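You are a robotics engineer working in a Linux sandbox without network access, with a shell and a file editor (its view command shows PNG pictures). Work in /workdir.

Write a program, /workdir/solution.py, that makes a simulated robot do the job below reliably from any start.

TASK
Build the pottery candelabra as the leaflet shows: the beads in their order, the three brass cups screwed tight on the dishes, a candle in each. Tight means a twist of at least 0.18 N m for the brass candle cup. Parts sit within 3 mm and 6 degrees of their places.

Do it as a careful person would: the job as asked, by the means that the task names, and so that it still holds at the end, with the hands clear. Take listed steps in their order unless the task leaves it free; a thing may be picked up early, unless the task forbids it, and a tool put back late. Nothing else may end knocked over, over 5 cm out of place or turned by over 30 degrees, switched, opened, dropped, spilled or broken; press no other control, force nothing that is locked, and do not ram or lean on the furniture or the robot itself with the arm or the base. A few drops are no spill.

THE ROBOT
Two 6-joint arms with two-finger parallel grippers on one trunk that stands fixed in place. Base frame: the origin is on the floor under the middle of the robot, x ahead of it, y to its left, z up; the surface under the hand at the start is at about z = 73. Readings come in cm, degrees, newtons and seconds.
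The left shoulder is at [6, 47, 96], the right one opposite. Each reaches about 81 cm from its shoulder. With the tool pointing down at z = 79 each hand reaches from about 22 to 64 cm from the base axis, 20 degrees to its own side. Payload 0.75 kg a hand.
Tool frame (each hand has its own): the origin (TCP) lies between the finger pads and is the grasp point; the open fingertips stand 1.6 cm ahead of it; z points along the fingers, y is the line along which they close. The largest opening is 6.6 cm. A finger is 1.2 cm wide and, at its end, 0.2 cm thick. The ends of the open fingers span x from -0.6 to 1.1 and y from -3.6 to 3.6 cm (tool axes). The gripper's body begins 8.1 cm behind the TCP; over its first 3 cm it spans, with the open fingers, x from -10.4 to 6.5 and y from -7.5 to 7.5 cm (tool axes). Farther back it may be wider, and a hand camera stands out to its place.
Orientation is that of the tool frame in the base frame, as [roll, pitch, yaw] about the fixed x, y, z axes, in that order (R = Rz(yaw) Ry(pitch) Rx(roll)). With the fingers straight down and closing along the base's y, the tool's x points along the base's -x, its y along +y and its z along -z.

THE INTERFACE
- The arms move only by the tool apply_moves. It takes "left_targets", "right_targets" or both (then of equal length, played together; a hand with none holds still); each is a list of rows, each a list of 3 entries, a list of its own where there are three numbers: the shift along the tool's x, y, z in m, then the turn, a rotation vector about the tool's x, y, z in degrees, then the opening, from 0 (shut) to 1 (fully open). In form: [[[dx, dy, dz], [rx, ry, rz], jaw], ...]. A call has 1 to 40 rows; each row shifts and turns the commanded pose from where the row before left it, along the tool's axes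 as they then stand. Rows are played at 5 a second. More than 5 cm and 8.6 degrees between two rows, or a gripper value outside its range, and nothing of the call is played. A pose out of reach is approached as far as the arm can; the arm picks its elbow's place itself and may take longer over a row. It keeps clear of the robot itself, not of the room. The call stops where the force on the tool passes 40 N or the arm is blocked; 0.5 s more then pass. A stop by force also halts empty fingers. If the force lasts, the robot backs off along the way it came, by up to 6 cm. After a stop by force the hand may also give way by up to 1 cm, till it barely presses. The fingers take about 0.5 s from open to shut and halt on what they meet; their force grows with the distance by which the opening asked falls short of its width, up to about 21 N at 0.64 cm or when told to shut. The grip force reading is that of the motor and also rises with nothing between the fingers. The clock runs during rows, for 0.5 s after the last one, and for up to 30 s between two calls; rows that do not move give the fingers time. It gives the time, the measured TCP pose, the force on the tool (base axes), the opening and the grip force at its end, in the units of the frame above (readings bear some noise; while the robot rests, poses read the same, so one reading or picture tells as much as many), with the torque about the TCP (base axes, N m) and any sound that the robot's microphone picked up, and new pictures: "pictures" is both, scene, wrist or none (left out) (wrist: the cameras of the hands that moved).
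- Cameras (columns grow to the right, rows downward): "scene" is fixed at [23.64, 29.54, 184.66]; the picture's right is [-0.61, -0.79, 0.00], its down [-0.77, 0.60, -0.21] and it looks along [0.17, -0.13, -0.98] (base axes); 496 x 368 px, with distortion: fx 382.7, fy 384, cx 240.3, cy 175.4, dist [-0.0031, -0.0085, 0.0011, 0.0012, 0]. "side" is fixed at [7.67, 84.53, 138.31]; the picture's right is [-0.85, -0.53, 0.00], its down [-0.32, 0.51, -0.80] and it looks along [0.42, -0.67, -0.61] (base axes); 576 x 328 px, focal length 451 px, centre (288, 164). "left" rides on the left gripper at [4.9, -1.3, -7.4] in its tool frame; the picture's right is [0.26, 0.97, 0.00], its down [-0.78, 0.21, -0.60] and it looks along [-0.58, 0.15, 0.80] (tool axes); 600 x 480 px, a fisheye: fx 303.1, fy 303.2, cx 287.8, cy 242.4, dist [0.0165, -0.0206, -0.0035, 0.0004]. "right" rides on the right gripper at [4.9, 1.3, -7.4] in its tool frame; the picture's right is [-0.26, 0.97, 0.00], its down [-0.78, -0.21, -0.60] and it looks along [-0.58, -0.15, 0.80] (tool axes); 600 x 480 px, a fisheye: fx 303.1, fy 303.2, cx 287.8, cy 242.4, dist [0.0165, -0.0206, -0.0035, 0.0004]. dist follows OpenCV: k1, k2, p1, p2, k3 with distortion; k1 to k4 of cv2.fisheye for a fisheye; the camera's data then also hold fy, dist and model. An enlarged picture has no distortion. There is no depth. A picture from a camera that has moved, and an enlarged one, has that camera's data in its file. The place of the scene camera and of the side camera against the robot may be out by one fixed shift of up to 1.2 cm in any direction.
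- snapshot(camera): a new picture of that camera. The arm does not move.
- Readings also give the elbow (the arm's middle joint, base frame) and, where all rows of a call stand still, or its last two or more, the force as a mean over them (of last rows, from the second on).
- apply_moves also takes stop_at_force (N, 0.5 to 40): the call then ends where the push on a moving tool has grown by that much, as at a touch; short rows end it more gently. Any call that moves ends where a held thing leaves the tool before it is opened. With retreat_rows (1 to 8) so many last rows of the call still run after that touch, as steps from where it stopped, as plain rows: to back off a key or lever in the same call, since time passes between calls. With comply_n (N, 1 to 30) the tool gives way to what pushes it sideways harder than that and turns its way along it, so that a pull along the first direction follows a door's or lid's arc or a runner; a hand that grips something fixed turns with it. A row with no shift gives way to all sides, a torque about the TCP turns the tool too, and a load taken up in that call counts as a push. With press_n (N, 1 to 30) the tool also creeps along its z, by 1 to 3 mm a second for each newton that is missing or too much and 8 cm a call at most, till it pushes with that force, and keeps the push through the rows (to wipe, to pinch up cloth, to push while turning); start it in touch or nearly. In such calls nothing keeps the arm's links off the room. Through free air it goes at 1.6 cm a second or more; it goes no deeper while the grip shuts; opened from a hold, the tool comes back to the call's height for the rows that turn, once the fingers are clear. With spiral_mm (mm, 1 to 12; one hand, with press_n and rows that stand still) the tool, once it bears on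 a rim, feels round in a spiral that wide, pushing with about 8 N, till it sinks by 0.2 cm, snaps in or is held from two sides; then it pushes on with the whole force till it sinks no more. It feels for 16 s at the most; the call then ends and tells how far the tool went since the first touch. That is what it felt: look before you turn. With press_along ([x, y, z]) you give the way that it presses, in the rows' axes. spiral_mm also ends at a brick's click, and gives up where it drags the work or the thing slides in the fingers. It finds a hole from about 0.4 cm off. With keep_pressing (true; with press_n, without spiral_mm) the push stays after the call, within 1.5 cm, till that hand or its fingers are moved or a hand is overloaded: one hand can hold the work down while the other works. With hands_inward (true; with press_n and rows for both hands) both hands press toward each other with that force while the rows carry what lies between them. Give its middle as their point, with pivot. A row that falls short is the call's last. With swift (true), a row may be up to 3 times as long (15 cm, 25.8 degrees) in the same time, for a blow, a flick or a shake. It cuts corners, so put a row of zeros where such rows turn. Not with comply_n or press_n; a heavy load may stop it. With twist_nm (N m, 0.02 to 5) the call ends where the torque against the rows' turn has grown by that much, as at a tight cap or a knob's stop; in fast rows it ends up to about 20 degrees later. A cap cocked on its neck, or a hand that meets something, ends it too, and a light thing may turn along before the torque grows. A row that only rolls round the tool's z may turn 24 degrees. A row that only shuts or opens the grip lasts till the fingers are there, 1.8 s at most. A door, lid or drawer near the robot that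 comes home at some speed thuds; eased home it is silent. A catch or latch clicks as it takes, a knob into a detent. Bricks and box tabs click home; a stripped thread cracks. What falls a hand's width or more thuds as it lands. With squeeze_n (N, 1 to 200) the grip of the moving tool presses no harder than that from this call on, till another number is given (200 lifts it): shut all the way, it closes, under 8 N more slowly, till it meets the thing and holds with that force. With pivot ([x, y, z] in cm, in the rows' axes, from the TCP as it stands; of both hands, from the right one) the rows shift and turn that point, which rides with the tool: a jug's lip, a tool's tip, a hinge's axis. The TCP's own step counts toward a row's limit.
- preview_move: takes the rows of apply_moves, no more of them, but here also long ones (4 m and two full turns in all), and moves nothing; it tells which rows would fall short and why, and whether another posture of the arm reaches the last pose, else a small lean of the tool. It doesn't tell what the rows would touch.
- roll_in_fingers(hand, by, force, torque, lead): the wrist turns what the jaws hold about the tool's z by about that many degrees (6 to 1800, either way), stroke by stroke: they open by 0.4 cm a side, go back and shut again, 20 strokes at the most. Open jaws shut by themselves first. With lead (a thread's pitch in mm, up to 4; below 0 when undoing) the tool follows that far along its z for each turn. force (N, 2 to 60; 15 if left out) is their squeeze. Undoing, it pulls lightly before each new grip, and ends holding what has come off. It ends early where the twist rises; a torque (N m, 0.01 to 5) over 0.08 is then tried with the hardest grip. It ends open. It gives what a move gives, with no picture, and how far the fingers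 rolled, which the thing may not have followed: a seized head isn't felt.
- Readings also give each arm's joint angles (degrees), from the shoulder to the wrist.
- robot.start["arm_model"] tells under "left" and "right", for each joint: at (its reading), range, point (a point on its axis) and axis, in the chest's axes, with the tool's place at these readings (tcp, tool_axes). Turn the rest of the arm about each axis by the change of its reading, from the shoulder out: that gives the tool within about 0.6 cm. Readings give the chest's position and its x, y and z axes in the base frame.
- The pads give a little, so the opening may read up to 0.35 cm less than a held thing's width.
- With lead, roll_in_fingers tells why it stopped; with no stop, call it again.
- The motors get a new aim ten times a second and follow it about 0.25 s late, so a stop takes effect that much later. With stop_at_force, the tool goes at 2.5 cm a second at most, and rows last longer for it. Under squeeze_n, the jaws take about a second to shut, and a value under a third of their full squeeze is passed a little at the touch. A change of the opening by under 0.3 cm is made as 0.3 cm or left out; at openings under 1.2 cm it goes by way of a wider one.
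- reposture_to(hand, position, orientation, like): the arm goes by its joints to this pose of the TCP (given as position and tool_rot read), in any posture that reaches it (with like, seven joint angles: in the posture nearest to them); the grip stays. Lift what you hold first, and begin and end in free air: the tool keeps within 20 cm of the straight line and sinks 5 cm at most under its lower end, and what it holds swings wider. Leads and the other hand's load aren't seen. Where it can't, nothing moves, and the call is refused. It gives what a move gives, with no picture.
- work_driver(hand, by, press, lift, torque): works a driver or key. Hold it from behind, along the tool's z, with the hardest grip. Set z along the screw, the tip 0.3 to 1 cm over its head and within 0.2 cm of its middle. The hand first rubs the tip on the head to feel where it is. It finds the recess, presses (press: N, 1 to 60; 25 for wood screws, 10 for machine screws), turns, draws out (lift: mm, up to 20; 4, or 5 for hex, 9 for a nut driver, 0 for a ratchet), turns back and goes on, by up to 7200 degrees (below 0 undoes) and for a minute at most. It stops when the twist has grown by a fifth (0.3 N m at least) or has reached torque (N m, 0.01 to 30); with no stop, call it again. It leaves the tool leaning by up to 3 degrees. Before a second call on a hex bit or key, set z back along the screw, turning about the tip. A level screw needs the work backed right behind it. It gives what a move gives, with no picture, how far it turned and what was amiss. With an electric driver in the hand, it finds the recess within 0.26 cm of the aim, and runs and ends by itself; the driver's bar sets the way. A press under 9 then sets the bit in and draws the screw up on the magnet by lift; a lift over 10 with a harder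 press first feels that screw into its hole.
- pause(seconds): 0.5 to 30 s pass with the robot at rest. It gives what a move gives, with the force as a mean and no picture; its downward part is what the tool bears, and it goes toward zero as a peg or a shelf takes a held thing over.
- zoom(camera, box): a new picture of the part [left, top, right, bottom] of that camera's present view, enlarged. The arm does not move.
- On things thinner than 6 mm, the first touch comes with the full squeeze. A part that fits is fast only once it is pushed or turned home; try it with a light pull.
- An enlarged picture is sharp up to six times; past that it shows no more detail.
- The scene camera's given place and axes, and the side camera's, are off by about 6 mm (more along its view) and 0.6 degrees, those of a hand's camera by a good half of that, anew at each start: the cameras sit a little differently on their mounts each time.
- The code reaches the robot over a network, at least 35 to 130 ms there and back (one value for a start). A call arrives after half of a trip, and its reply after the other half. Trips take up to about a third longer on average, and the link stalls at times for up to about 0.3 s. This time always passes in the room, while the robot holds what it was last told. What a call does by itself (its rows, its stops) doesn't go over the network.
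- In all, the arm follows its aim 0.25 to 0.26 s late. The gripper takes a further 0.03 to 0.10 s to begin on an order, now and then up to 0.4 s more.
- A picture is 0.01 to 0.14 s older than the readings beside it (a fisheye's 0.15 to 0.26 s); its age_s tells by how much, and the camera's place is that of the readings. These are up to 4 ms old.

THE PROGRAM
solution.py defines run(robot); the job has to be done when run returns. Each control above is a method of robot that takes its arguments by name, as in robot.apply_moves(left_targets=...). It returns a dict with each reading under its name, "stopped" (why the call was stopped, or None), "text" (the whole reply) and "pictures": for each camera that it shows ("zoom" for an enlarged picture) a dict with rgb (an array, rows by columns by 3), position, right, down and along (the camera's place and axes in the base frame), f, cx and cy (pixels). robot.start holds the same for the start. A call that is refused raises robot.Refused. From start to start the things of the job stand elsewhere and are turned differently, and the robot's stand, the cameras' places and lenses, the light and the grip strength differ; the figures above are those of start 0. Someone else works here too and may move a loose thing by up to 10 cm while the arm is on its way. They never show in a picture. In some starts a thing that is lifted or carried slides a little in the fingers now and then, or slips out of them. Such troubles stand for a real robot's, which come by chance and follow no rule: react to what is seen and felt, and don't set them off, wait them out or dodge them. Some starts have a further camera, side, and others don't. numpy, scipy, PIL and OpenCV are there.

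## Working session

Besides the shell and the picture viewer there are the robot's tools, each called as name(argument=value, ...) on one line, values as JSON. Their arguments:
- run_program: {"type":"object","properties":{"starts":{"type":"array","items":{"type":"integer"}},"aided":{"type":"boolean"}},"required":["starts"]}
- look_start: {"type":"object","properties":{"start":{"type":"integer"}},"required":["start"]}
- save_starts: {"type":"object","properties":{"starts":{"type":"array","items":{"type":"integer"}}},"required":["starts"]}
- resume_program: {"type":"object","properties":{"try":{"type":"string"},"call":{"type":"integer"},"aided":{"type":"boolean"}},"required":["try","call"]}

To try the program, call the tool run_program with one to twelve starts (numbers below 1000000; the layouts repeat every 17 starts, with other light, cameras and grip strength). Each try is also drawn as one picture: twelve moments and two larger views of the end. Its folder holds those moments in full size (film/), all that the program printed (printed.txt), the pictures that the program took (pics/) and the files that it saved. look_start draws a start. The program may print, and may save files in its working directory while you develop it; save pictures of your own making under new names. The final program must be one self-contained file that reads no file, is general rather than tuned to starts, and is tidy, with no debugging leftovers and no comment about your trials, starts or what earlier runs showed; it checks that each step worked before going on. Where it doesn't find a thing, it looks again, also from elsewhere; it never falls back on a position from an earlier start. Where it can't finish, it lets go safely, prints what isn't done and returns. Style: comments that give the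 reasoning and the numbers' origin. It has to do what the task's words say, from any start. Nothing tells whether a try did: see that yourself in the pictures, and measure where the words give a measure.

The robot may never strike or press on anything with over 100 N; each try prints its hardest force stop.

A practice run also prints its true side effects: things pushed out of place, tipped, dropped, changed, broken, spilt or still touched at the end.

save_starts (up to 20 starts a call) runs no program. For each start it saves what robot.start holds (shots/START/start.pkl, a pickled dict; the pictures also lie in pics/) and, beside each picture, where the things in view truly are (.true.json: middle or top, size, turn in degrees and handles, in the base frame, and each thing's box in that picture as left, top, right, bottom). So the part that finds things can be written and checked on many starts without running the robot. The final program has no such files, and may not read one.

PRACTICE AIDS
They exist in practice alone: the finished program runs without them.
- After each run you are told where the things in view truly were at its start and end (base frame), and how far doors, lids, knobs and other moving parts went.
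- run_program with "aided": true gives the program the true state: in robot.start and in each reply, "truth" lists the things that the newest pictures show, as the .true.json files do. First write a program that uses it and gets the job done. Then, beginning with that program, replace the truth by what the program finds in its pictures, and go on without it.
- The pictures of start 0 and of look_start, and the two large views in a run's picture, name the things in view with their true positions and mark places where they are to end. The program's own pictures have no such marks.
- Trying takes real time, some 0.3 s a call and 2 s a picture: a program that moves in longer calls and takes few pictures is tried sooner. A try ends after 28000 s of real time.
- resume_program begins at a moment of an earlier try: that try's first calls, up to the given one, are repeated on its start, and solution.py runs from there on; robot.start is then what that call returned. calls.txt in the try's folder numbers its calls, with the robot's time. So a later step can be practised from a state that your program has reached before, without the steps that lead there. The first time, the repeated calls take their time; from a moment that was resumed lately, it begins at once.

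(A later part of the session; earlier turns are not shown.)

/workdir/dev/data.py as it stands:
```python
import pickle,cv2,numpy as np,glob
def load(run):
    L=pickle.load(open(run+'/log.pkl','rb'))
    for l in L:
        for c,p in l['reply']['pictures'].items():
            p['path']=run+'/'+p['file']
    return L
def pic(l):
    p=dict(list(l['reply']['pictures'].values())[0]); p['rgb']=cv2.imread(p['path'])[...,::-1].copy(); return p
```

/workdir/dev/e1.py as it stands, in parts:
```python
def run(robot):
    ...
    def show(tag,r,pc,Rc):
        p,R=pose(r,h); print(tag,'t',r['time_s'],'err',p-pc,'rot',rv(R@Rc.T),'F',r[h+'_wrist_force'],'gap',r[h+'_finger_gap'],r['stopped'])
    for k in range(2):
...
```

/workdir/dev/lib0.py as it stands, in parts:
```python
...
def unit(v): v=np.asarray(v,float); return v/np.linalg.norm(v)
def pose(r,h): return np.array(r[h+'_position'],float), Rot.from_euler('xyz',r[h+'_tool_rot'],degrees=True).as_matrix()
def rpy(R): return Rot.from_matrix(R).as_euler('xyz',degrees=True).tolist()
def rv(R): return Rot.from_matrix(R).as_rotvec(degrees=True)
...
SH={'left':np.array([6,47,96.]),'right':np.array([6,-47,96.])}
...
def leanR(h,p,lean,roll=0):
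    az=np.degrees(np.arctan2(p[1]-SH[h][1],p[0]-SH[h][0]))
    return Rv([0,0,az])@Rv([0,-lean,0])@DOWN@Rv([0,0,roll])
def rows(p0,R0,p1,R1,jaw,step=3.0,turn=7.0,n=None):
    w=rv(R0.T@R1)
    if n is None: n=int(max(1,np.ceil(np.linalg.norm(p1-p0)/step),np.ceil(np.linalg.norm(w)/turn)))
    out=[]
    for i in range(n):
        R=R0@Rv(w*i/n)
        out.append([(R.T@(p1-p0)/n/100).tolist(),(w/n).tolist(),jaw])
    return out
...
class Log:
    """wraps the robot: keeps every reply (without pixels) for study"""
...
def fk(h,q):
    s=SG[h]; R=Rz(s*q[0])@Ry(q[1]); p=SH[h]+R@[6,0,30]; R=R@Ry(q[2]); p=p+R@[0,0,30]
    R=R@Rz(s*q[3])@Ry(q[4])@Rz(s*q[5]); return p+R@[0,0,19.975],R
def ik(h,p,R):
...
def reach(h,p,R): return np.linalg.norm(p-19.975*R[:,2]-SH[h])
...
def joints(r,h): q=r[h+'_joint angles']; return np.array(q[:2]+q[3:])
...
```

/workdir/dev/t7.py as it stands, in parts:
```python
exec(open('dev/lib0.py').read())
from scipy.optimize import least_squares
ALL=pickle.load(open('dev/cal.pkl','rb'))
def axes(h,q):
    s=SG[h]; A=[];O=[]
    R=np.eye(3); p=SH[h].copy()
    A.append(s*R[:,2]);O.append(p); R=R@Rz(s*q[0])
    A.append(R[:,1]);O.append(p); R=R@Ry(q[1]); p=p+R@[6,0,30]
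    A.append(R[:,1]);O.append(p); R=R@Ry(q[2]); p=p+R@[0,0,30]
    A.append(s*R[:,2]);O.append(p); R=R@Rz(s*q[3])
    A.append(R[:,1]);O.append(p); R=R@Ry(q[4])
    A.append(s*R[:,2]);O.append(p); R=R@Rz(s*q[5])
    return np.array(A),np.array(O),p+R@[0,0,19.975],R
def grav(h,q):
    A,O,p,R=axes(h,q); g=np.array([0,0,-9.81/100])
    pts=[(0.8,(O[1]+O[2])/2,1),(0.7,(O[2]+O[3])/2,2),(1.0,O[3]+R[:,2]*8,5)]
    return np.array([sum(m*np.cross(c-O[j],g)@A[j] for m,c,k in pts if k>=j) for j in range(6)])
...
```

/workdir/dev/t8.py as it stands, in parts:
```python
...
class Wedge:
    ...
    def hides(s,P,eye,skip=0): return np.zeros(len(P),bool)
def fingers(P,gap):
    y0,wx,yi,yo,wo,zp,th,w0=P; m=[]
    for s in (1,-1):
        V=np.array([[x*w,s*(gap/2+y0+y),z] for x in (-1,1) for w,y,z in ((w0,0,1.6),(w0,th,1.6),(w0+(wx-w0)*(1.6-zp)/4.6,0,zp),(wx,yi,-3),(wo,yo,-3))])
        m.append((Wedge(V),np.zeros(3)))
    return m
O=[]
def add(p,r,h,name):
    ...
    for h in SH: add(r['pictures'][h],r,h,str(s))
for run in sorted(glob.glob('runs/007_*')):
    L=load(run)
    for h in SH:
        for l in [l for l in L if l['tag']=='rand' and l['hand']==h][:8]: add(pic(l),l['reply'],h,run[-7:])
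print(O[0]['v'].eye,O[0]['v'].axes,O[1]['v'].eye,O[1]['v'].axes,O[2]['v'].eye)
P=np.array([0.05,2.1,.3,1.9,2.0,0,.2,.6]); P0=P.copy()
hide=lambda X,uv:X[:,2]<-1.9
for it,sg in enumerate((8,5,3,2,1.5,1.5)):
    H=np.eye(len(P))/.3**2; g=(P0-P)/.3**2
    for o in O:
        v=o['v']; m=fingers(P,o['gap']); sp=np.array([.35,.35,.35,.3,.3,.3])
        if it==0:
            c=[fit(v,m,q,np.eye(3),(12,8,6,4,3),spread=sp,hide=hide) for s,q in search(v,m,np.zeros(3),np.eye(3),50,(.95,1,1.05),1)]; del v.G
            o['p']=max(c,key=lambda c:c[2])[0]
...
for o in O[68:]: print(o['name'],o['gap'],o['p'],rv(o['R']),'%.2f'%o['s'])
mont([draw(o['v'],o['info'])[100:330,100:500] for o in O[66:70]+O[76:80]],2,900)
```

View /workdir/v/m.png

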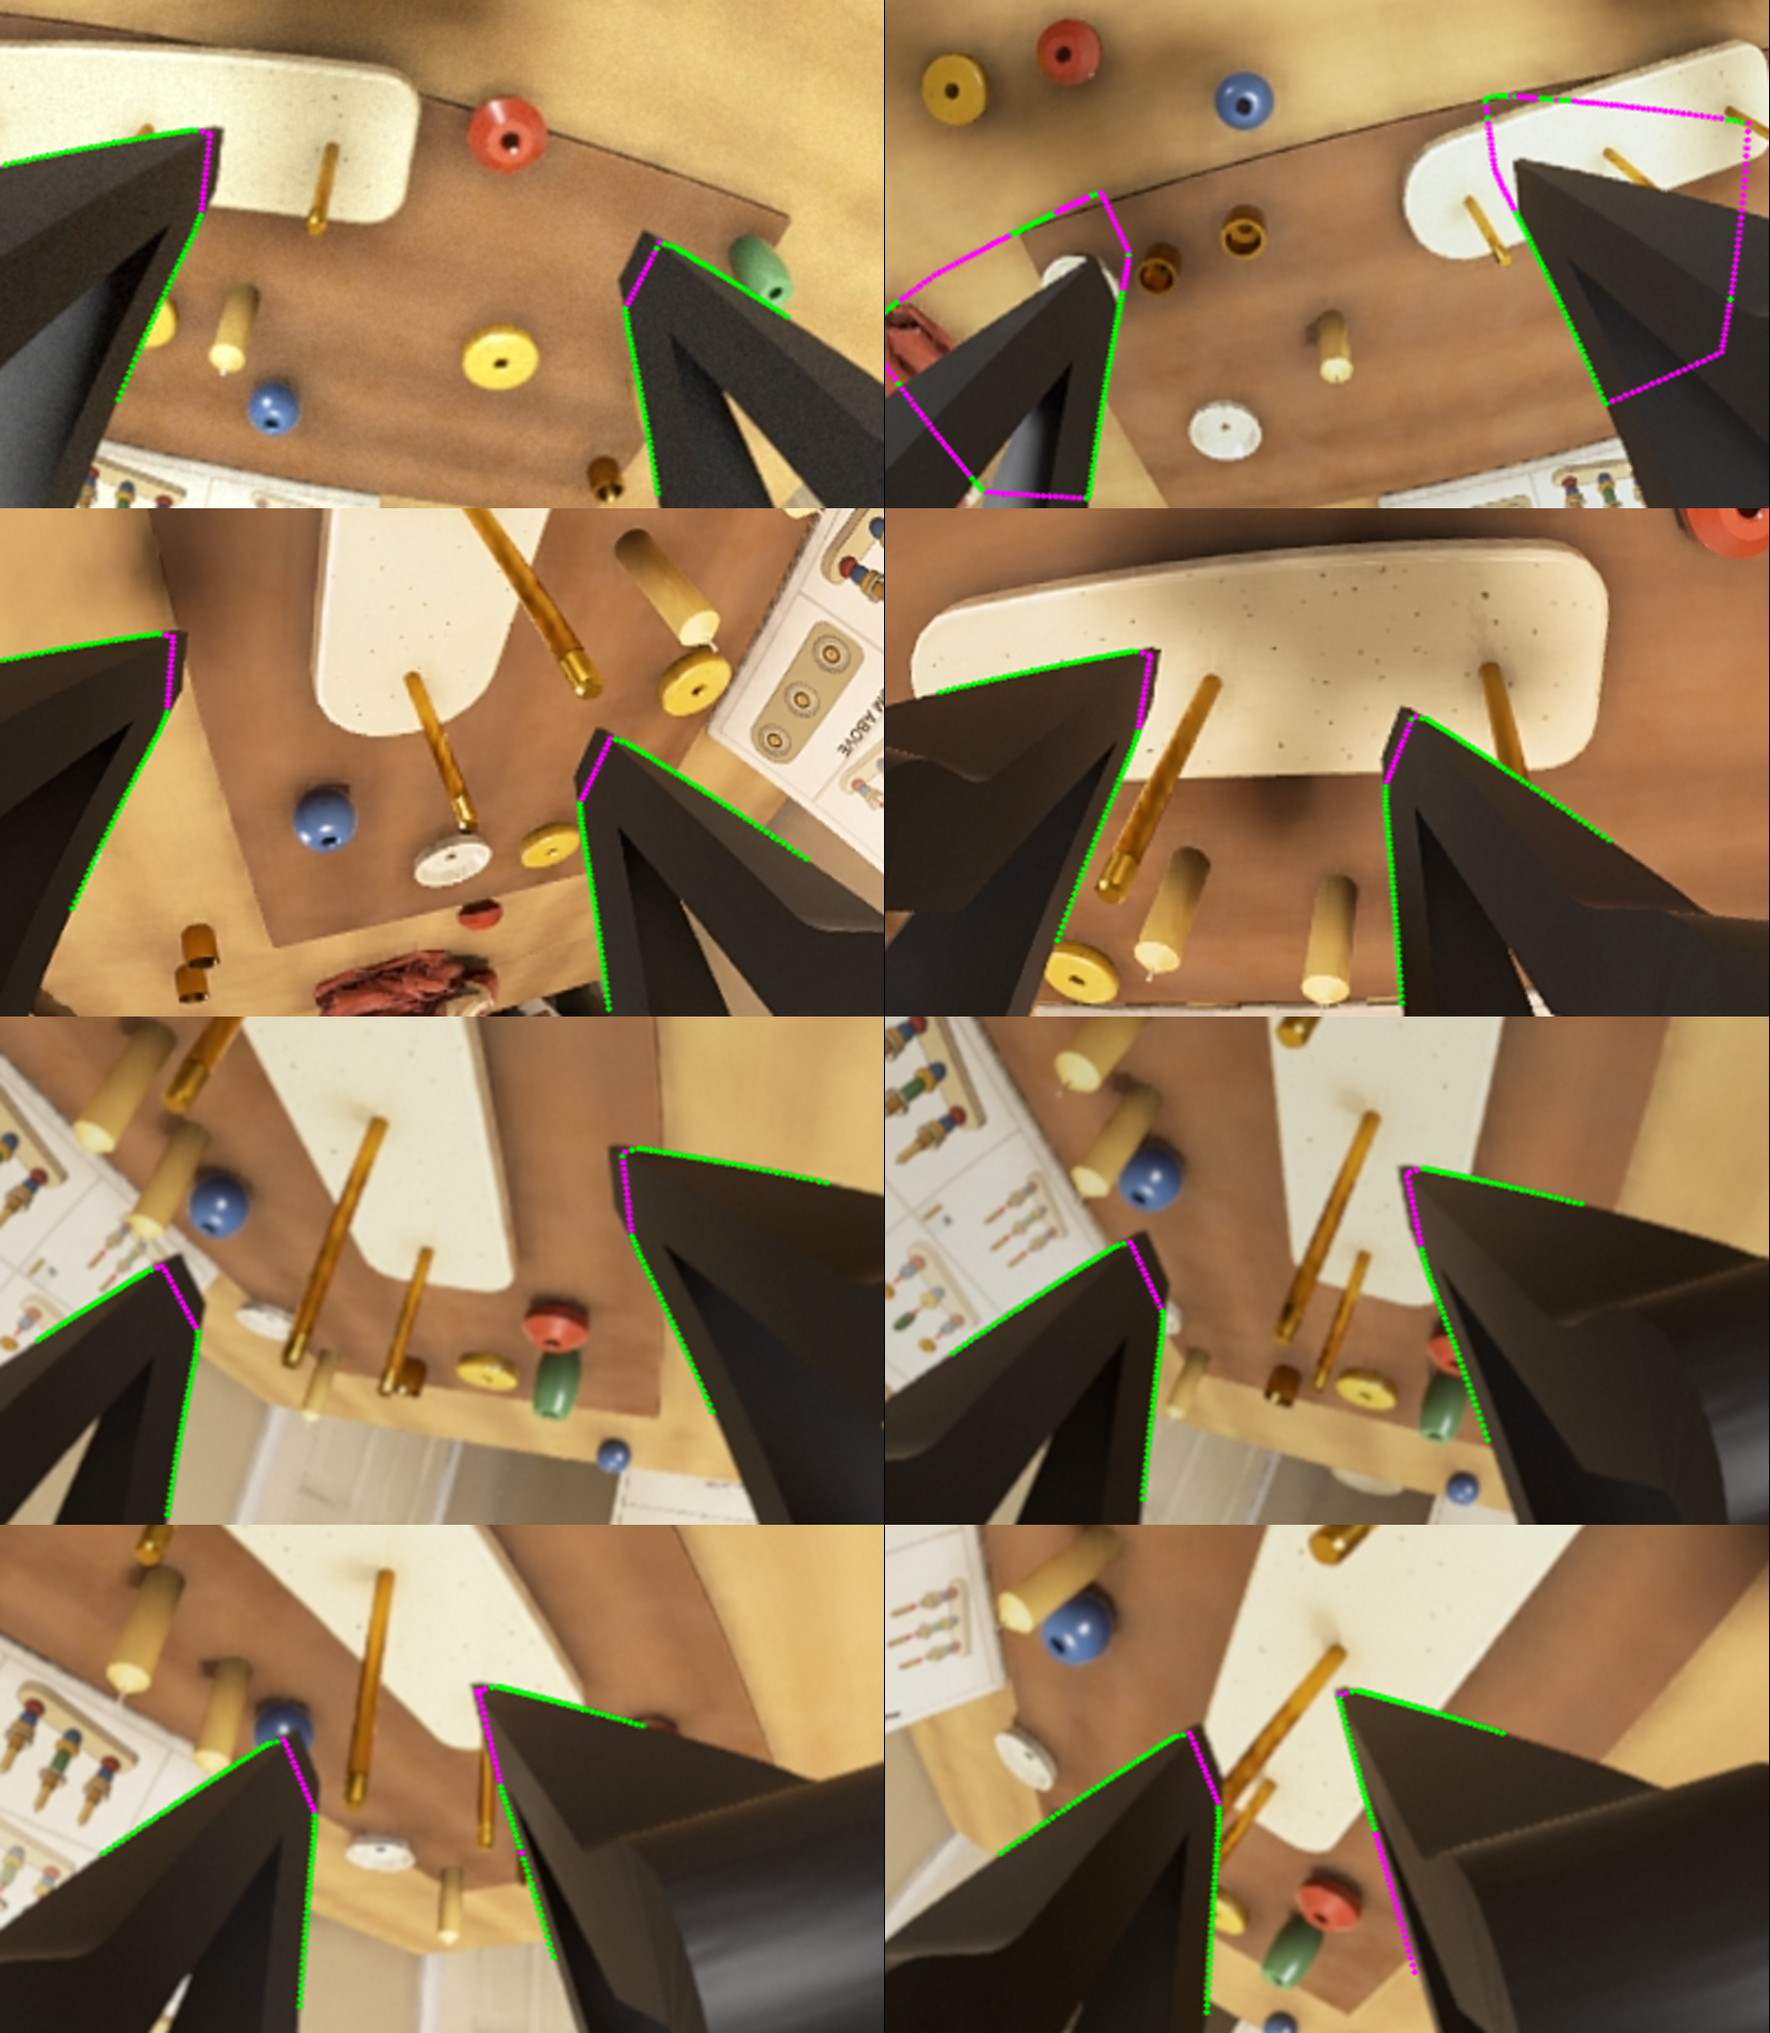

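```bash
cd /workdir; python3 - <<'E'
s=open('dev/t8.py').read()
a=s.index('def fingers'); b=s.index('O=[]')
s=s[:a]+'''def fingers(P,gap):
    y0,xa,ya,xd,yd,th,x0,x1,zt=P; m=[]
    for s in (1,-1):
        V=np.array([[x,s*(gap/2+y0+y),z] for x,y,z in ((x0,0,zt),(x1,0,zt),(x0,th,zt),(x1,th,zt),(xa,ya,-3),(-xa,ya,-3),(xd,yd,-3),(-xd,yd,-3))])
        m.append((Wedge(V),np.zeros(3)))
    return m
'''+s[b:]
s=s.replace("P=np.array([0.05,2.1,.3,1.9,2.0,0,.2,.6])","P=np.array([0.0,-2.,.4,1.9,2.1,.2,-.6,.6,1.6])").replace("[:8]: add","[:16:4]: add").replace("O[66:70]+O[76:80]","O[66:69]+O[76:77]").replace("(8,5,3,2,1.5,1.5)","(8,8,6,5,4,3,2,1.5,1.5)").replace("if it==0:","if it in(0,3):").replace("(.95,1,1.05),1)","(.92,1,1.08),2)")
s=s.replace("H=np.eye(len(P))/.3**2; g=(P0-P)/.3**2","sp0=np.array([.03,.3,.3,.3,.3,.05,.05,.05,.03]); H=np.diag(1/sp0**2); g=(P0-P)/sp0**2")
open('dev/t8.py','w').write(s+"print(np.sort([o['s'] for o in O]))\n")
E
time python3 dev/t8.py
```

```text
[ 4.914 -1.295 -7.393] [[ 0.256  0.967 -0.001]
 [-0.776  0.205 -0.597]
 [-0.577  0.154  0.802]] [ 4.877  1.35  -7.297] [[-0.256  0.967 -0.002]
 [-0.776 -0.207 -0.596]
 [-0.577 -0.151  0.803]] [ 4.846 -1.244 -7.417]
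[-0.009 -2.098  0.458  1.738  1.916  0.251 -0.438  0.628  1.639] 0.5125365438665304 [ 0.25  -0.026 -0.327] [0.302 0.221 0.339]
[-0.018 -1.99   0.438  1.677  1.879  0.24  -0.374  0.609  1.624] 0.7844762134009209 [ 0.197 -0.028 -0.146] [0.297 0.221 0.354]
[-0.005 -1.953  0.424  1.609  2.068  0.204 -0.363  0.622  1.63 ] 0.9356526630599822 [ 0.191 -0.028 -0.006] [0.298 0.221 0.365]
[-0.005 -1.951  0.431  1.589  2.159  0.189 -0.35   0.639  1.628] 0.9639680717893984 [ 0.166 -0.028  0.034] [0.298 0.222 0.364]
[ 0.008 -1.961  0.436  1.588  2.196  0.194 -0.348  0.644  1.642] 0.9672135721275221 [ 0.153 -0.028  0.038] [0.299 0.222 0.364]
[-0.005 -1.95   0.433  1.58   2.202  0.194 -0.345  0.643  1.629] 0.971148546146232 [ 0.131 -0.028  0.059] [0.3   0.222 0.365]
[-0.005 -1.952  0.433  1.584  2.188  0.19  -0.345  0.643  1.63 ] 0.9738078723480149 [ 0.148 -0.028  0.038] [0.299 0.221 0.364]
[-0.004 -1.953  0.434  1.583  2.191  0.19  -0.346  0.643  1.631] 0.9746859469119122 [ 0.149 -0.028  0.037] [0.299 0.221 0.364]
[-0.004 -1.952  0.434  1.582  2.192  0.19  -0.345  0.643  1.63 ] 0.974601356017091 [ 0.148 -0.028  0.039] [0.299 0.221 0.364]
_start1left 6.6 [ 0.107 -0.433  0.295] [ 0.189  0.028 -0.109] 0.99
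_start1left 6.6 [ 0.06  -0.416  0.337] [ 0.134  0.039 -0.109] 0.98
_start1left 6.6 [ 0.082 -0.478  0.28 ] [ 0.214  0.041 -0.16 ] 0.99
_start1left 6.6 [ 0.135 -0.484  0.293] [ 0.14   0.056 -0.171] 0.97
_start1right 6.6 [ 0.373 -0.246 -0.19 ] [ 0.129  0.036 -0.046] 0.98
_start1right 6.6 [ 0.325 -0.235 -0.22 ] [ 0.094 -0.011 -0.054] 0.98
_start1right 6.6 [ 0.316 -0.221 -0.237] [ 0.13   0.004 -0.128] 0.95
_start1right 6.6 [ 0.319 -0.251 -0.214] [0.227 0.034 0.006] 0.97
start14left 6.6 [-0.302 -0.1    0.188] [-0.347  0.117  0.338] 0.98
start14left 6.55 [-0.27  -0.17   0.123] [-0.278  0.041  0.324] 0.98
start14left 6.6 [-0.288 -0.118  0.144] [-0.282  0.1    0.247] 0.99
start14left 6.55 [-0.305 -0.135  0.15 ] [-0.272  0.115  0.313] 0.98
start14right 6.6 [-0.198 -0.646  0.071] [ 0.032 -0.298 -0.087] 0.95
start14right 6.6 [-0.205 -0.619  0.04 ] [ 0.123 -0.351 -0.003] 0.96
start14right 6.6 [-0.225 -0.686  0.085] [ 0.151 -0.411 -0.021] 0.97
start14right 6.58 [-0.248 -0.698  0.059] [ 0.156 -0.341  0.073] 0.97
start16left 6.6 [ 0.529 -0.03  -0.533] [-0.109  0.075 -0.029] 0.97
start16left 6.57 [ 0.555  0.016 -0.523] [-0.101  0.007  0.033] 0.98
start16left 6.55 [ 0.52  -0.037 -0.55 ] [-0.113  0.064 -0.017] 0.99
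start16left 6.6 [ 0.517 -0.027 -0.519] [-0.104  0.08  -0.04 ] 0.99
start16right 6.6 [0.054 0.141 0.591] [-0.033  0.089  0.018] 0.98
start16right 6.6 [0.085 0.132 0.602] [-0.043  0.08  -0.052] 0.99
start16right 6.59 [0.066 0.096 0.629] [-0.116  0.012 -0.013] 0.98
start16right 6.6 [0.049 0.125 0.637] [-0.05   0.056  0.006] 0.99
[0.941 0.941 0.941 0.947 0.947 0.955 0.955 0.957 0.959 0.96  0.962 0.962 0.966 0.966 0.966 0.966 0.966 0.966 0.966 0.966 0.967 0.968 0.968 0.968 0.969 0.969 0.97  0.971 0.971 0.972 0.972 0.972 0.973
 0.973 0.974 0.975 0.975 0.975 0.975 0.975 0.976 0.976 0.977 0.977 0.977 0.977 0.977 0.978 0.978 0.978 0.979 0.979 0.979 0.98  0.98  0.98  0.98  0.98  0.98  0.98  0.981 0.981 0.981 0.981 0.982 0.982
 0.982 0.982 0.982 0.982 0.982 0.983 0.983 0.983 0.983 0.984 0.984 0.984 0.984 0.986 0.986 0.987 0.987 0.987 0.987 0.988 0.988 0.988 0.988 0.988 0.991 0.991]
real	1m13.082s
user	1m8.323s
sys	0m4.867s
```

View /workdir/v/m.png

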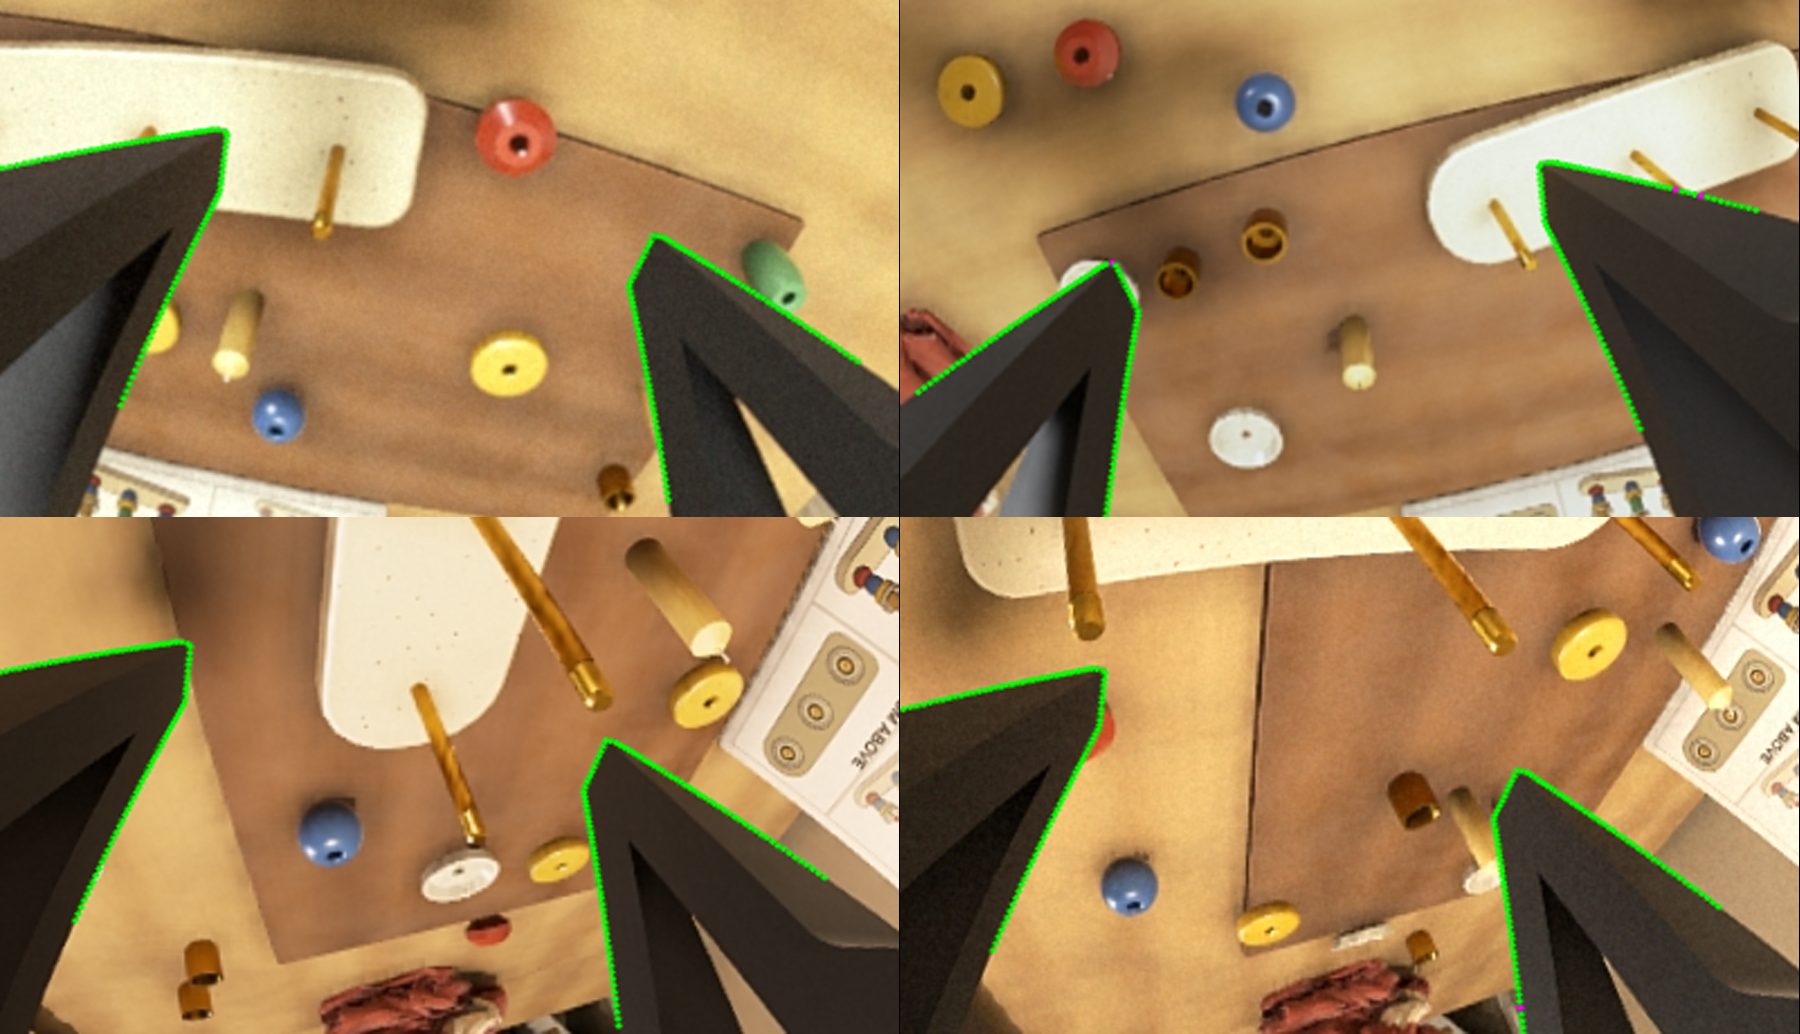

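```bash
cd /workdir; cat > dev/t9.py <<'E'
exec(open('dev/lib0.py').read()); import sys; sys.path.insert(0,'dev')
from data import *
src=open('dev/t7.py').read(); exec(src[src.index('def axes'):src.index('def grav')])
np.set_printoptions(precision=3)
mounts={h:[] for h in SH}
for run in sorted(glob.glob('runs/007_*')):
    L=load(run)
    for h in SH:
        D=[]; prev=None
        for l in L:
            if l.get('hand')!=h: continue
            p,R=pose(l['reply'],h); q=ik(h,p,R)
            for c in l['reply']['pictures'].values(): mounts[h].append(np.r_[(c['position']-p)@R,(np.array([c['right'],c['down'],c['along']])@R).ravel()])
            if prev is not None: D.append((q,l['cmd']-q,q-prev,l['tag'],l['reply'][h+'_wrist_force'],l['reply'][h+'_moment']))
            prev=q
        print(run,h)
        for j in range(6):
            X=[];Y=[]
            for q,e,dq,tag,F,M in D:
                if abs(dq[j])<1: continue
                A,O,p,R=axes(h,q); g=np.array([0,0,1.])
                t=lambda c:np.cross(c-O[j],g)@A[j]/30
                tau=t(O[3]+R[:,2]*8)*1.0+(t((O[2]+O[3])/2)*.7 if j<=2 else 0)+(t((O[1]+O[2])/2)*.8 if j<=1 else 0)
                s=np.sign(dq[j]); X.append([tau,s,s*abs(tau),1]); Y.append(e[j])
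            X=np.array(X);Y=np.array(Y); out=''
            for cols in ([0,1],[0,1,2],[0,1,2,3]):
                c=np.linalg.lstsq(X[:,cols],Y,rcond=1e-4)[0]; out+='  %s rms %.3f'%(c,np.std(Y-X[:,cols]@c))
            print('  j',j,len(Y),'tau %.2f..%.2f'%(X[:,0].min(),X[:,0].max()),out)
for h in SH: print(np.round(np.mean(mounts[h],0),4).tolist(),np.std(mounts[h],0))
E
python3 dev/t9.py
```

```text
runs/007_start1 left
  j 0 16 tau 0.00..0.00   [0.    0.199] rms 0.106  [0.    0.199 0.   ] rms 0.106  [0.    0.199 0.    0.071] rms 0.106
  j 1 23 tau -3.30..-2.25   [0.428 0.798] rms 0.241  [ 0.45  -0.371  0.409] rms 0.216  [ 0.433 -0.402  0.419 -0.051] rms 0.216
  j 2 27 tau -1.42..-1.26   [0.423 0.399] rms 0.471  [ 0.42  -0.103  0.363] rms 0.471  [ 2.804 -2.39   1.996  3.318] rms 0.468
  j 3 14 tau -0.03..0.03   [11.399  0.037] rms 0.260  [-135.582   -0.01   149.659] rms 0.255  [-136.202   -0.01   150.257   -0.004] rms 0.255
  j 4 26 tau -0.15..-0.01   [1.473 0.051] rms 0.269  [ 1.524  0.074 -0.282] rms 0.269  [ 3.106  0.025 -0.04   0.169] rms 0.261
  j 5 26 tau -0.00..0.00   [0.    0.436] rms 0.234  [0.    0.436 0.   ] rms 0.234  [-0.     0.432  0.     0.017] rms 0.234
runs/007_start1 right
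  j 0 21 tau 0.00..0.00   [0.    0.299] rms 0.081  [0.    0.299 0.   ] rms 0.081  [ 0.     0.294  0.    -0.018] rms 0.081
  j 1 21 tau -3.30..-2.30   [0.359 0.741] rms 0.140  [0.368 0.373 0.134] rms 0.136  [ 0.192  0.219  0.177 -0.499] rms 0.129
  j 2 26 tau -1.43..-1.27   [0.586 0.533] rms 0.280  [ 0.588  0.821 -0.208] rms 0.280  [ 2.221 -0.552  0.764  2.274] rms 0.276
  j 3 24 tau -0.03..0.03   [-0.547  0.04 ] rms 0.185  [-1.75   0.038  1.403] rms 0.185  [ 3.74   0.029 -3.5    0.051] rms 0.185
  j 4 27 tau -0.16..-0.03   [1.374 0.211] rms 0.275  [ 1.424  0.239 -0.274] rms 0.275  [3.51  0.158 0.084 0.247] rms 0.267
  j 5 27 tau -0.00..0.00   [0.    0.359] rms 0.255  [0.    0.359 0.   ] rms 0.255  [ 0.     0.354  0.    -0.048] rms 0.255
runs/007_start14 left
  j 0 20 tau 0.00..0.00   [0.    0.273] rms 0.112  [0.    0.273 0.   ] rms 0.112  [ 0.     0.264  0.    -0.028] rms 0.111
  j 1 23 tau -3.04..-1.20   [0.442 0.639] rms 0.146  [0.465 0.238 0.197] rms 0.120  [0.484 0.255 0.192 0.043] rms 0.120
  j 2 26 tau -1.35..-1.16   [0.406 0.462] rms 0.169  [ 0.416  1.297 -0.652] rms 0.167  [-0.024  1.473 -0.783 -0.566] rms 0.166
  j 3 22 tau -0.03..0.03   [8.538 0.091] rms 0.338  [ 26.151   0.151 -22.28 ] rms 0.323  [ 44.628   0.147 -38.415   0.184] rms 0.316
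  j 4 27 tau -0.15..0.03   [1.431 0.13 ] rms 0.207  [ 1.639  0.213 -1.162] rms 0.199  [ 0.735  0.261 -1.477 -0.106] rms 0.192
  j 5 26 tau -0.00..0.00   [-0.     0.333] rms 0.416  [-0.     0.333  0.   ] rms 0.416  [ 0.     0.342  0.    -0.115] rms 0.416
runs/007_start14 right
  j 0 19 tau 0.00..0.00   [0.   0.21] rms 0.139  [0.   0.21 0.  ] rms 0.139  [0.    0.212 0.    0.012] rms 0.139
  j 1 23 tau -3.37..-2.65   [0.452 0.828] rms 0.174  [0.464 0.094 0.241] rms 0.167  [0.484 0.105 0.238 0.063] rms 0.167
  j 2 26 tau -1.46..-1.34   [0.441 0.447] rms 0.437  [ 0.487  7.742 -5.12 ] rms 0.422  [ 6.266  2.183 -1.272  8.285] rms 0.411
  j 3 24 tau -0.03..0.03   [1.103 0.165] rms 0.185  [-0.406  0.161  1.868] rms 0.185  [-0.585  0.161  2.057 -0.001] rms 0.185
  j 4 28 tau -0.16..-0.07   [1.443 0.139] rms 0.179  [ 1.032 -0.181  2.754] rms 0.171  [-1.24  -0.093  2.369 -0.285] rms 0.164
  j 5 27 tau -0.00..0.00   [-0.     0.304] rms 0.208  [-0.     0.304  0.   ] rms 0.208  [-0.     0.309  0.     0.041] rms 0.208
runs/007_start16 left
  j 0 20 tau 0.00..0.00   [0.    0.264] rms 0.094  [0.    0.264 0.   ] rms 0.094  [0.    0.271 0.    0.067] rms 0.093
  j 1 23 tau -3.20..-2.02   [0.405 0.746] rms 0.169  [ 0.431 -0.187  0.347] rms 0.133  [ 0.331 -0.309  0.384 -0.279] rms 0.131
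  j 2 27 tau -1.40..-1.23   [0.454 0.397] rms 0.293  [ 0.433 -1.952  1.736] rms 0.287  [ 2.852 -3.771  3.049  3.299] rms 0.279
  j 3 18 tau -0.03..0.03   [7.241 0.185] rms 0.306  [-2.859  0.175 10.76 ] rms 0.307  [ 30.428   0.21  -24.958  -0.116] rms 0.304
  j 4 26 tau -0.15..0.01   [1.662 0.215] rms 0.204  [ 1.778  0.262 -0.607] rms 0.203  [ 1.573  0.27  -0.652 -0.022] rms 0.202
  j 5 26 tau -0.00..0.00   [-0.     0.395] rms 0.377  [-0.     0.395  0.   ] rms 0.377  [ 0.     0.384 -0.     0.143] rms 0.377
runs/007_start16 right
  j 0 19 tau 0.00..0.00   [0.    0.301] rms 0.135  [0.    0.301 0.   ] rms 0.135  [ 0.     0.295  0.    -0.039] rms 0.135
  j 1 22 tau -3.28..-1.99   [0.392 0.761] rms 0.205  [ 0.437 -0.483  0.468] rms 0.128  [ 0.493 -0.392  0.439  0.16 ] rms 0.127
  j 2 27 tau -1.41..-1.23   [0.48  0.451] rms 0.412  [0.476 0.143 0.227] rms 0.412  [ 4.783 -3.631  2.934  5.912] rms 0.392
  j 3 19 tau -0.03..0.03   [3.778 0.157] rms 0.176  [-18.122   0.106  25.252] rms 0.173  [-10.847   0.109  17.505   0.055] rms 0.172
  j 4 28 tau -0.16..0.01   [2.663 0.131] rms 0.301  [ 2.087 -0.038  2.341] rms 0.286  [ 0.027  0.042  1.956 -0.217] rms 0.271
  j 5 26 tau -0.00..0.00   [-0.     0.339] rms 0.282  [-0.     0.339  0.   ] rms 0.282  [ 0.     0.309  0.    -0.128] rms 0.281
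[4.8616, -1.288, -7.4087, 0.2561, 0.9666, -0.0, -0.7756, 0.2055, -0.5969, -0.577, 0.1529, 0.8023] [0.03  0.028 0.019 0.001 0.    0.001 0.    0.001 0.001 0.001 0.001 0.   ]
[4.8644, 1.2872, -7.3349, -0.2559, 0.9667, 0.0001, -0.7757, -0.2053, -0.5967, -0.5768, -0.1528, 0.8025] [0.038 0.033 0.023 0.001 0.    0.001 0.001 0.001 0.001 0.001 0.001 0.   ]
```

```bash
cd /workdir; sed -i 's/p,R=pose(l\[.reply.\],h); q=ik(h,p,R)/p,R=pose(l["reply"],h); q=joints(l["reply"],h)/' dev/t9.py; python3 dev/t9.py | head -28; cat > dev/t10.py <<'E'
exec(open('dev/lib0.py').read()); import sys; sys.path.insert(0,'dev')
from data import *
np.set_printoptions(precision=3)
for run in sorted(glob.glob('runs/007_*'))[:2]:
    L=load(run)
    for h in SH:
        D=[]
        for l in L:
            if l.get('hand')!=h or not l['reply']['pictures']: continue
            p,R=pose(l['reply'],h); q=joints(l['reply'],h); p2,R2=fk(h,q); c=l['reply']['pictures'][h]
            D.append(np.r_[(p-p2)@R,rv(R.T@R2),(c['position']-p)@R,(c['position']-p2)@R,l['reply'][h+'_finger_gap']])
        D=np.array(D); print(run,h,D.mean(0),'\n   ',D.std(0))
print(D[10:24])
E
python3 dev/t10.py
```

```text
runs/007_start1 left
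  j 0 18 tau 0.00..0.00   [0.    0.218] rms 0.110  [0.    0.218 0.   ] rms 0.110  [0.    0.218 0.    0.064] rms 0.110
  j 1 23 tau -3.30..-2.26   [0.461 0.802] rms 0.238  [ 0.478 -0.1    0.315] rms 0.223  [ 0.45  -0.149  0.331 -0.081] rms 0.223
  j 2 28 tau -1.42..-1.26   [0.251 0.329] rms 0.641  [ 0.232 -2.58   2.107] rms 0.638  [ 7.339 -9.175  6.816  9.878] rms 0.618
  j 3 13 tau -0.03..0.03   [9.547 0.049] rms 0.305  [-92.461   0.    104.687] rms 0.303  [-106.488   -0.007  119.022   -0.012] rms 0.303
  j 4 27 tau -0.15..-0.01   [2.152 0.026] rms 0.333  [ 1.974 -0.051  0.943] rms 0.331  [ 1.759 -0.043  0.901 -0.023] rms 0.331
  j 5 26 tau -0.00..0.00   [-0.     0.449] rms 0.245  [-0.     0.449 -0.   ] rms 0.245  [-0.     0.437 -0.     0.055] rms 0.244
runs/007_start1 right
  j 0 21 tau 0.00..0.00   [0.    0.301] rms 0.092  [0.    0.301 0.   ] rms 0.092  [ 0.     0.299  0.    -0.008] rms 0.092
  j 1 21 tau -3.30..-2.31   [0.402 0.76 ] rms 0.135  [0.417 0.155 0.22 ] rms 0.123  [ 0.27   0.025  0.257 -0.417] rms 0.118
  j 2 26 tau -1.43..-1.27   [0.467 0.515] rms 0.268  [ 0.472  1.163 -0.469] rms 0.268  [1.758 0.08  0.298 1.79 ] rms 0.266
  j 3 24 tau -0.03..0.03   [2.001 0.023] rms 0.198  [ 4.68   0.029 -3.088] rms 0.198  [ 8.73   0.022 -6.63   0.038] rms 0.198
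  j 4 27 tau -0.16..-0.03   [2.079 0.172] rms 0.272  [ 2.099  0.183 -0.107] rms 0.272  [3.155 0.143 0.072 0.125] rms 0.269
  j 5 27 tau -0.00..0.00   [-0.     0.403] rms 0.298  [-0.     0.403  0.   ] rms 0.298  [-0.     0.405  0.     0.024] rms 0.298
runs/007_start14 left
  j 0 21 tau 0.00..0.00   [0.    0.281] rms 0.128  [0.    0.281 0.   ] rms 0.128  [ 0.     0.271  0.    -0.04 ] rms 0.127
  j 1 23 tau -3.04..-1.20   [0.485 0.647] rms 0.145  [0.508 0.256 0.192] rms 0.120  [ 0.47   0.222  0.203 -0.086] rms 0.119
  j 2 26 tau -1.35..-1.16   [0.317 0.46 ] rms 0.169  [ 0.327  1.381 -0.72 ] rms 0.166  [-0.091  1.547 -0.843 -0.538] rms 0.165
  j 3 22 tau -0.03..0.03   [7.892 0.104] rms 0.406  [ 24.631   0.162 -21.242] rms 0.393  [ 46.245   0.159 -40.241   0.209] rms 0.386
  j 4 27 tau -0.15..0.03   [1.911 0.146] rms 0.222  [ 2.08   0.213 -0.943] rms 0.215  [ 0.55   0.294 -1.478 -0.179] rms 0.198
  j 5 26 tau -0.00..0.00   [-0.     0.359] rms 0.475  [-0.     0.359  0.   ] rms 0.475  [ 0.     0.365 -0.    -0.087] rms 0.475
runs/007_start14 right
  j 0 19 tau 0.00..0.00   [0.    0.208] rms 0.148  [0.    0.208 0.   ] rms 0.148  [0.    0.212 0.    0.022] rms 0.148
  j 1 23 tau -3.38..-2.65   [0.489 0.823] rms 0.160  [0.5   0.08  0.244] rms 0.153  [0.643 0.163 0.224 0.441] rms 0.151
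  j 2 25 tau -1.46..-1.34   [0.312 0.429] rms 0.389  [ 0.339  4.737 -3.025] rms 0.382  [4.894 0.261 0.077 6.53 ] rms 0.375
  j 3 24 tau -0.03..0.03   [1.964 0.165] rms 0.210  [1.638 0.164 0.402] rms 0.210  [ 1.587  0.164  0.456 -0.   ] rms 0.210
  j 4 29 tau -0.16..-0.07   [1.892 0.11 ] rms 0.234  [ 1.422 -0.269  3.3  ] rms 0.223  [-1.09  -0.22   3.249 -0.305] rms 0.217
  j 5 27 tau -0.00..0.00   [0.    0.321] rms 0.213  [0.    0.321 0.   ] rms 0.213  [0.    0.331 0.    0.095] rms 0.213
runs/007_start1 left [ 0.016 -0.011 -0.035 -0.017  0.046  0.04   4.872 -1.269 -7.416  4.888 -1.28  -7.452  4.844] 
    [0.025 0.039 0.035 0.046 0.056 0.056 0.019 0.022 0.016 0.033 0.052 0.029 1.935]
runs/007_start1 right [ 0.012 -0.002 -0.036 -0.013  0.038 -0.056  4.849  1.268 -7.321  4.861  1.265 -7.358  4.844] 
    [0.026 0.032 0.023 0.044 0.038 0.058 0.028 0.016 0.015 0.029 0.035 0.025 1.935]
runs/007_start14 left [ 0.017  0.    -0.02   0.     0.057  0.052  4.829 -1.29  -7.398  4.846 -1.29  -7.418  4.844] 
    [0.025 0.035 0.024 0.043 0.046 0.044 0.018 0.029 0.02  0.024 0.032 0.026 1.931]
runs/007_start14 right [ 0.002 -0.005 -0.041 -0.003  0.052 -0.046  4.905  1.29  -7.357  4.906  1.286 -7.399  4.844] 
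    [0.03  0.033 0.034 0.046 0.047 0.047 0.025 0.046 0.017 0.042 0.061 0.032 1.933]
[[ 0.022 -0.018  0.009 -0.008  0.001 -0.063  4.921  1.27  -7.35   4.943  1.251 -7.341  6.6  ]
 [-0.042 -0.015 -0.084  0.008  0.2   -0.088  4.922  1.284 -7.346  4.88   1.268 -7.43   6.6  ]
 [ 0.031  0.032 -0.013  0.027  0.029 -0.035  4.918  1.298 -7.352  4.949  1.33  -7.365  6.6  ]
 [-0.008  0.014 -0.092 -0.004  0.06  -0.089  4.91   1.32  -7.341  4.902  1.334 -7.432  3.8  ]
 [-0.013 -0.024 -0.071 -0.055  0.065 -0.109  4.94   1.314 -7.356  4.927  1.29  -7.427  2.6  ]
 [ 0.015  0.068  0.002  0.043 -0.045 -0.037  4.898  1.301 -7.394  4.913  1.369 -7.392  2.   ]
 [ 0.012 -0.022 -0.041 -0.018  0.07  -0.034  4.915  1.322 -7.386  4.927  1.299 -7.427  6.6  ]
 [ 0.051  0.01  -0.036 -0.024  0.034 -0.057  4.851  1.349 -7.36   4.902  1.36  -7.395  3.8  ]
 [-0.03  -0.008 -0.045  0.059  0.084 -0.04   4.87   1.378 -7.372  4.839  1.37  -7.417  2.6  ]
 [-0.035 -0.007 -0.069 -0.005  0.079 -0.03   4.901  1.22  -7.345  4.866  1.213 -7.414  2.   ]
 [ 0.048 -0.029 -0.039  0.045 -0.027 -0.107  4.903  1.261 -7.334  4.951  1.232 -7.373  6.6  ]
 [ 0.018 -0.009  0.018  0.03   0.039 -0.067  4.955  1.292 -7.384  4.973  1.283 -7.366  3.8  ]
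 [-0.049  0.006 -0.053 -0.025  0.077  0.042  4.9    1.36  -7.349  4.851  1.366 -7.402  2.6  ]
 [ 0.015 -0.024 -0.021 -0.023  0.085 -0.04   4.923  1.258 -7.356  4.938  1.235 -7.377  2.   ]]
```

```bash
cd /workdir; cat > dev/e6.py <<'E'
def run(robot):
    robot=Log(robot)
    h='left'
    for p,lean in (([42,12,88],0),([52,5,88],22)):
        p=np.array(p,float); p[2]=94; R=leanR(h,p,lean); q=ik(h,p,R); print(reach(h,p,R),q)
        robot.reposture_to(hand=h,position=p.tolist(),orientation=rpy(R))
        st=np.array([.1,.25,.2,.15,.15,.15])
        for s in [1]*12+[-1]*14+[0]+[1]*14+[0,-12,12,-3,-3,-3,-3,1,1,1,1,1,1,1,1]:
            q1=q+st*s
            robot.apply_moves(left_targets=rows(*fk(h,q),*fk(h,q1),1),pictures='none',tag='sw'); q=q1; robot.log[-1]['cmd']=q
    robot.pause(seconds=.5)
E
cat dev/lib0.py dev/e6.py > solution.py
```

```text
(no output)
```

run_program(starts=[0,1])

```text
start 0: the program ran to its end; ended at 94 s after 115 calls; force stops 0; side effects: none; picture: runs/009_start0/film.png
truly, at the start (base frame, cm): candelabra base middle [36.3, 5.6, 80.0], turned 51.0 degrees; diamond bead middle [47.7, 29.6, 75.1], turned 99.0 degrees; ball bead middle [32.9, -24.7, 74.6], turned -77.0 degrees; disc bead middle [50.6, 41.4, 74.6], turned -59.0 degrees; drip dish middle [50.5, -17.6, 74.5], turned 66.0 degrees; beeswax candle middle [58.6, 22.0, 77.3], turned 146.0 degrees; ball bead middle [32.8, 42.3, 74.6], turned -167.0 degrees; disc bead middle [59.6, -8.9, 74.6], turned 114.0 degrees; barrel bead middle [47.5, 49.1, 76.4], turned 17.0 degrees; drip dish middle [60.5, -23.5, 74.5], turned -90.0 degrees; beeswax candle middle [59.4, 13.3, 77.3], turned -156.0 degrees; diamond bead middle [58.1, -35.3, 74.2],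 turned 105.0 degrees; ball bead middle [68.5, 19.8, 75.5], turned -30.0 degrees; disc bead middle [24.0, -13.5, 73.7], turned -58.0 degrees; drip dish middle [68.5, 48.9, 74.5], turned -1.0 degrees; beeswax candle middle [59.8, 32.5, 77.3], turned 62.0 degrees
truly, at the end (base frame, cm): candelabra base middle [36.3, 5.6, 80.0], turned 51.0 degrees; diamond bead middle [47.7, 29.6, 75.1], turned 99.0 degrees; ball bead middle [32.9, -24.7, 74.6], turned -77.0 degrees; disc bead middle [50.6, 41.4, 74.6], turned -59.0 degrees; drip dish middle [50.5, -17.6, 74.5], turned 66.0 degrees; beeswax candle middle [58.6, 22.0, 77.3], turned 146.0 degrees; ball bead middle [32.8, 42.3, 74.6], turned -167.0 degrees; disc bead middle [59.6, -8.9, 74.6], turned 114.0 degrees; barrel bead middle [47.5, 49.1, 76.4], turned 17.0 degrees; drip dish middle [60.5, -23.5, 74.5], turned -90.0 degrees; beeswax candle middle [59.4, 13.3, 77.3], turned -156.0 degrees; diamond bead middle [58.1, -35.3, 74.2], turned 105.0 degrees; ball bead middle [68.5, 19.8, 75.5], turned -30.0 degrees; disc bead middle [24.0, -13.5, 73.7], turned -58.0 degrees; drip dish middle [68.5, 48.9, 74.5], turned -1.0 degrees; beeswax candle middle [59.8, 32.5, 77.3], turned 62.0 degrees
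53.330109928632254 [44.19 30.95 68.   -0.   81.05  0.  ]
57.2426489320291 [42.4  42.96 49.6   0.   65.43  0.  ]

start 1: the program ran to its end; ended at 100 s after 115 calls; force stops 0; side effects: none; picture: runs/009_start1/film.png
truly, at the start (base frame, cm): candelabra base middle [49.8, 1.6, 80.3], turned -96.0 degrees; diamond bead middle [45.4, 21.0, 75.1], turned -81.0 degrees; ball bead middle [44.2, -19.1, 75.5], turned 93.0 degrees; disc bead middle [52.5, 31.8, 74.6], turned 33.0 degrees; drip dish middle [28.0, -18.5, 73.6], turned 168.0 degrees; beeswax candle middle [62.5, 3.6, 77.3], turned -63.0 degrees; ball bead middle [43.2, 51.3, 74.6], turned -49.0 degrees; disc bead middle [67.7, -13.6, 74.6], turned -148.0 degrees; barrel bead middle [45.9, 27.3, 76.4], turned -177.0 degrees; drip dish middle [53.3, -29.3, 74.5], turned -137.0 degrees; beeswax candle middle [59.9, -3.3, 77.3], turned 151.0 degrees; diamond bead middle [57.3, -41.0, 74.6], turned -62.0 degrees; ball bead middle [63.3, 8.5, 75.5], turned -10.0 degrees; disc bead middle [61.6, -30.7, 74.6], turned 81.0 degrees; drip dish middle [70.8, 26.8, 74.5], turned -100.0 degrees; beeswax candle middle [68.7, 34.4, 77.3], turned -96.0 degrees
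truly, at the end (base frame, cm): candelabra base middle [49.8, 1.6, 80.3], turned -96.0 degrees; diamond bead middle [45.4, 21.0, 75.1], turned -81.0 degrees; ball bead middle [44.2, -19.1, 75.5], turned 93.0 degrees; disc bead middle [52.5, 31.8, 74.6], turned 33.0 degrees; drip dish middle [28.0, -18.5, 73.6], turned 168.0 degrees; beeswax candle middle [62.5, 3.6, 77.3], turned -63.0 degrees; ball bead middle [43.2, 51.3, 74.6], turned -49.0 degrees; disc bead middle [67.7, -13.6, 74.6], turned -148.0 degrees; barrel bead middle [45.9, 27.3, 76.4], turned -177.0 degrees; drip dish middle [53.3, -29.3, 74.5], turned -137.0 degrees; beeswax candle middle [59.9, -3.3, 77.3], turned 151.0 degrees; diamond bead middle [57.3, -41.0, 74.6], turned -62.0 degrees; ball bead middle [63.3, 8.5, 75.5], turned -10.0 degrees; disc bead middle [61.6, -30.7, 74.6], turned 81.0 degrees; drip dish middle [70.8, 26.8, 74.5], turned -100.0 degrees; beeswax candle middle [68.7, 34.4, 77.3], turned -96.0 degrees
53.330109928632254 [44.19 30.95 68.   -0.   81.05  0.  ]
57.2426489320291 [42.4  42.96 49.6   0.   65.43  0.  ]
```

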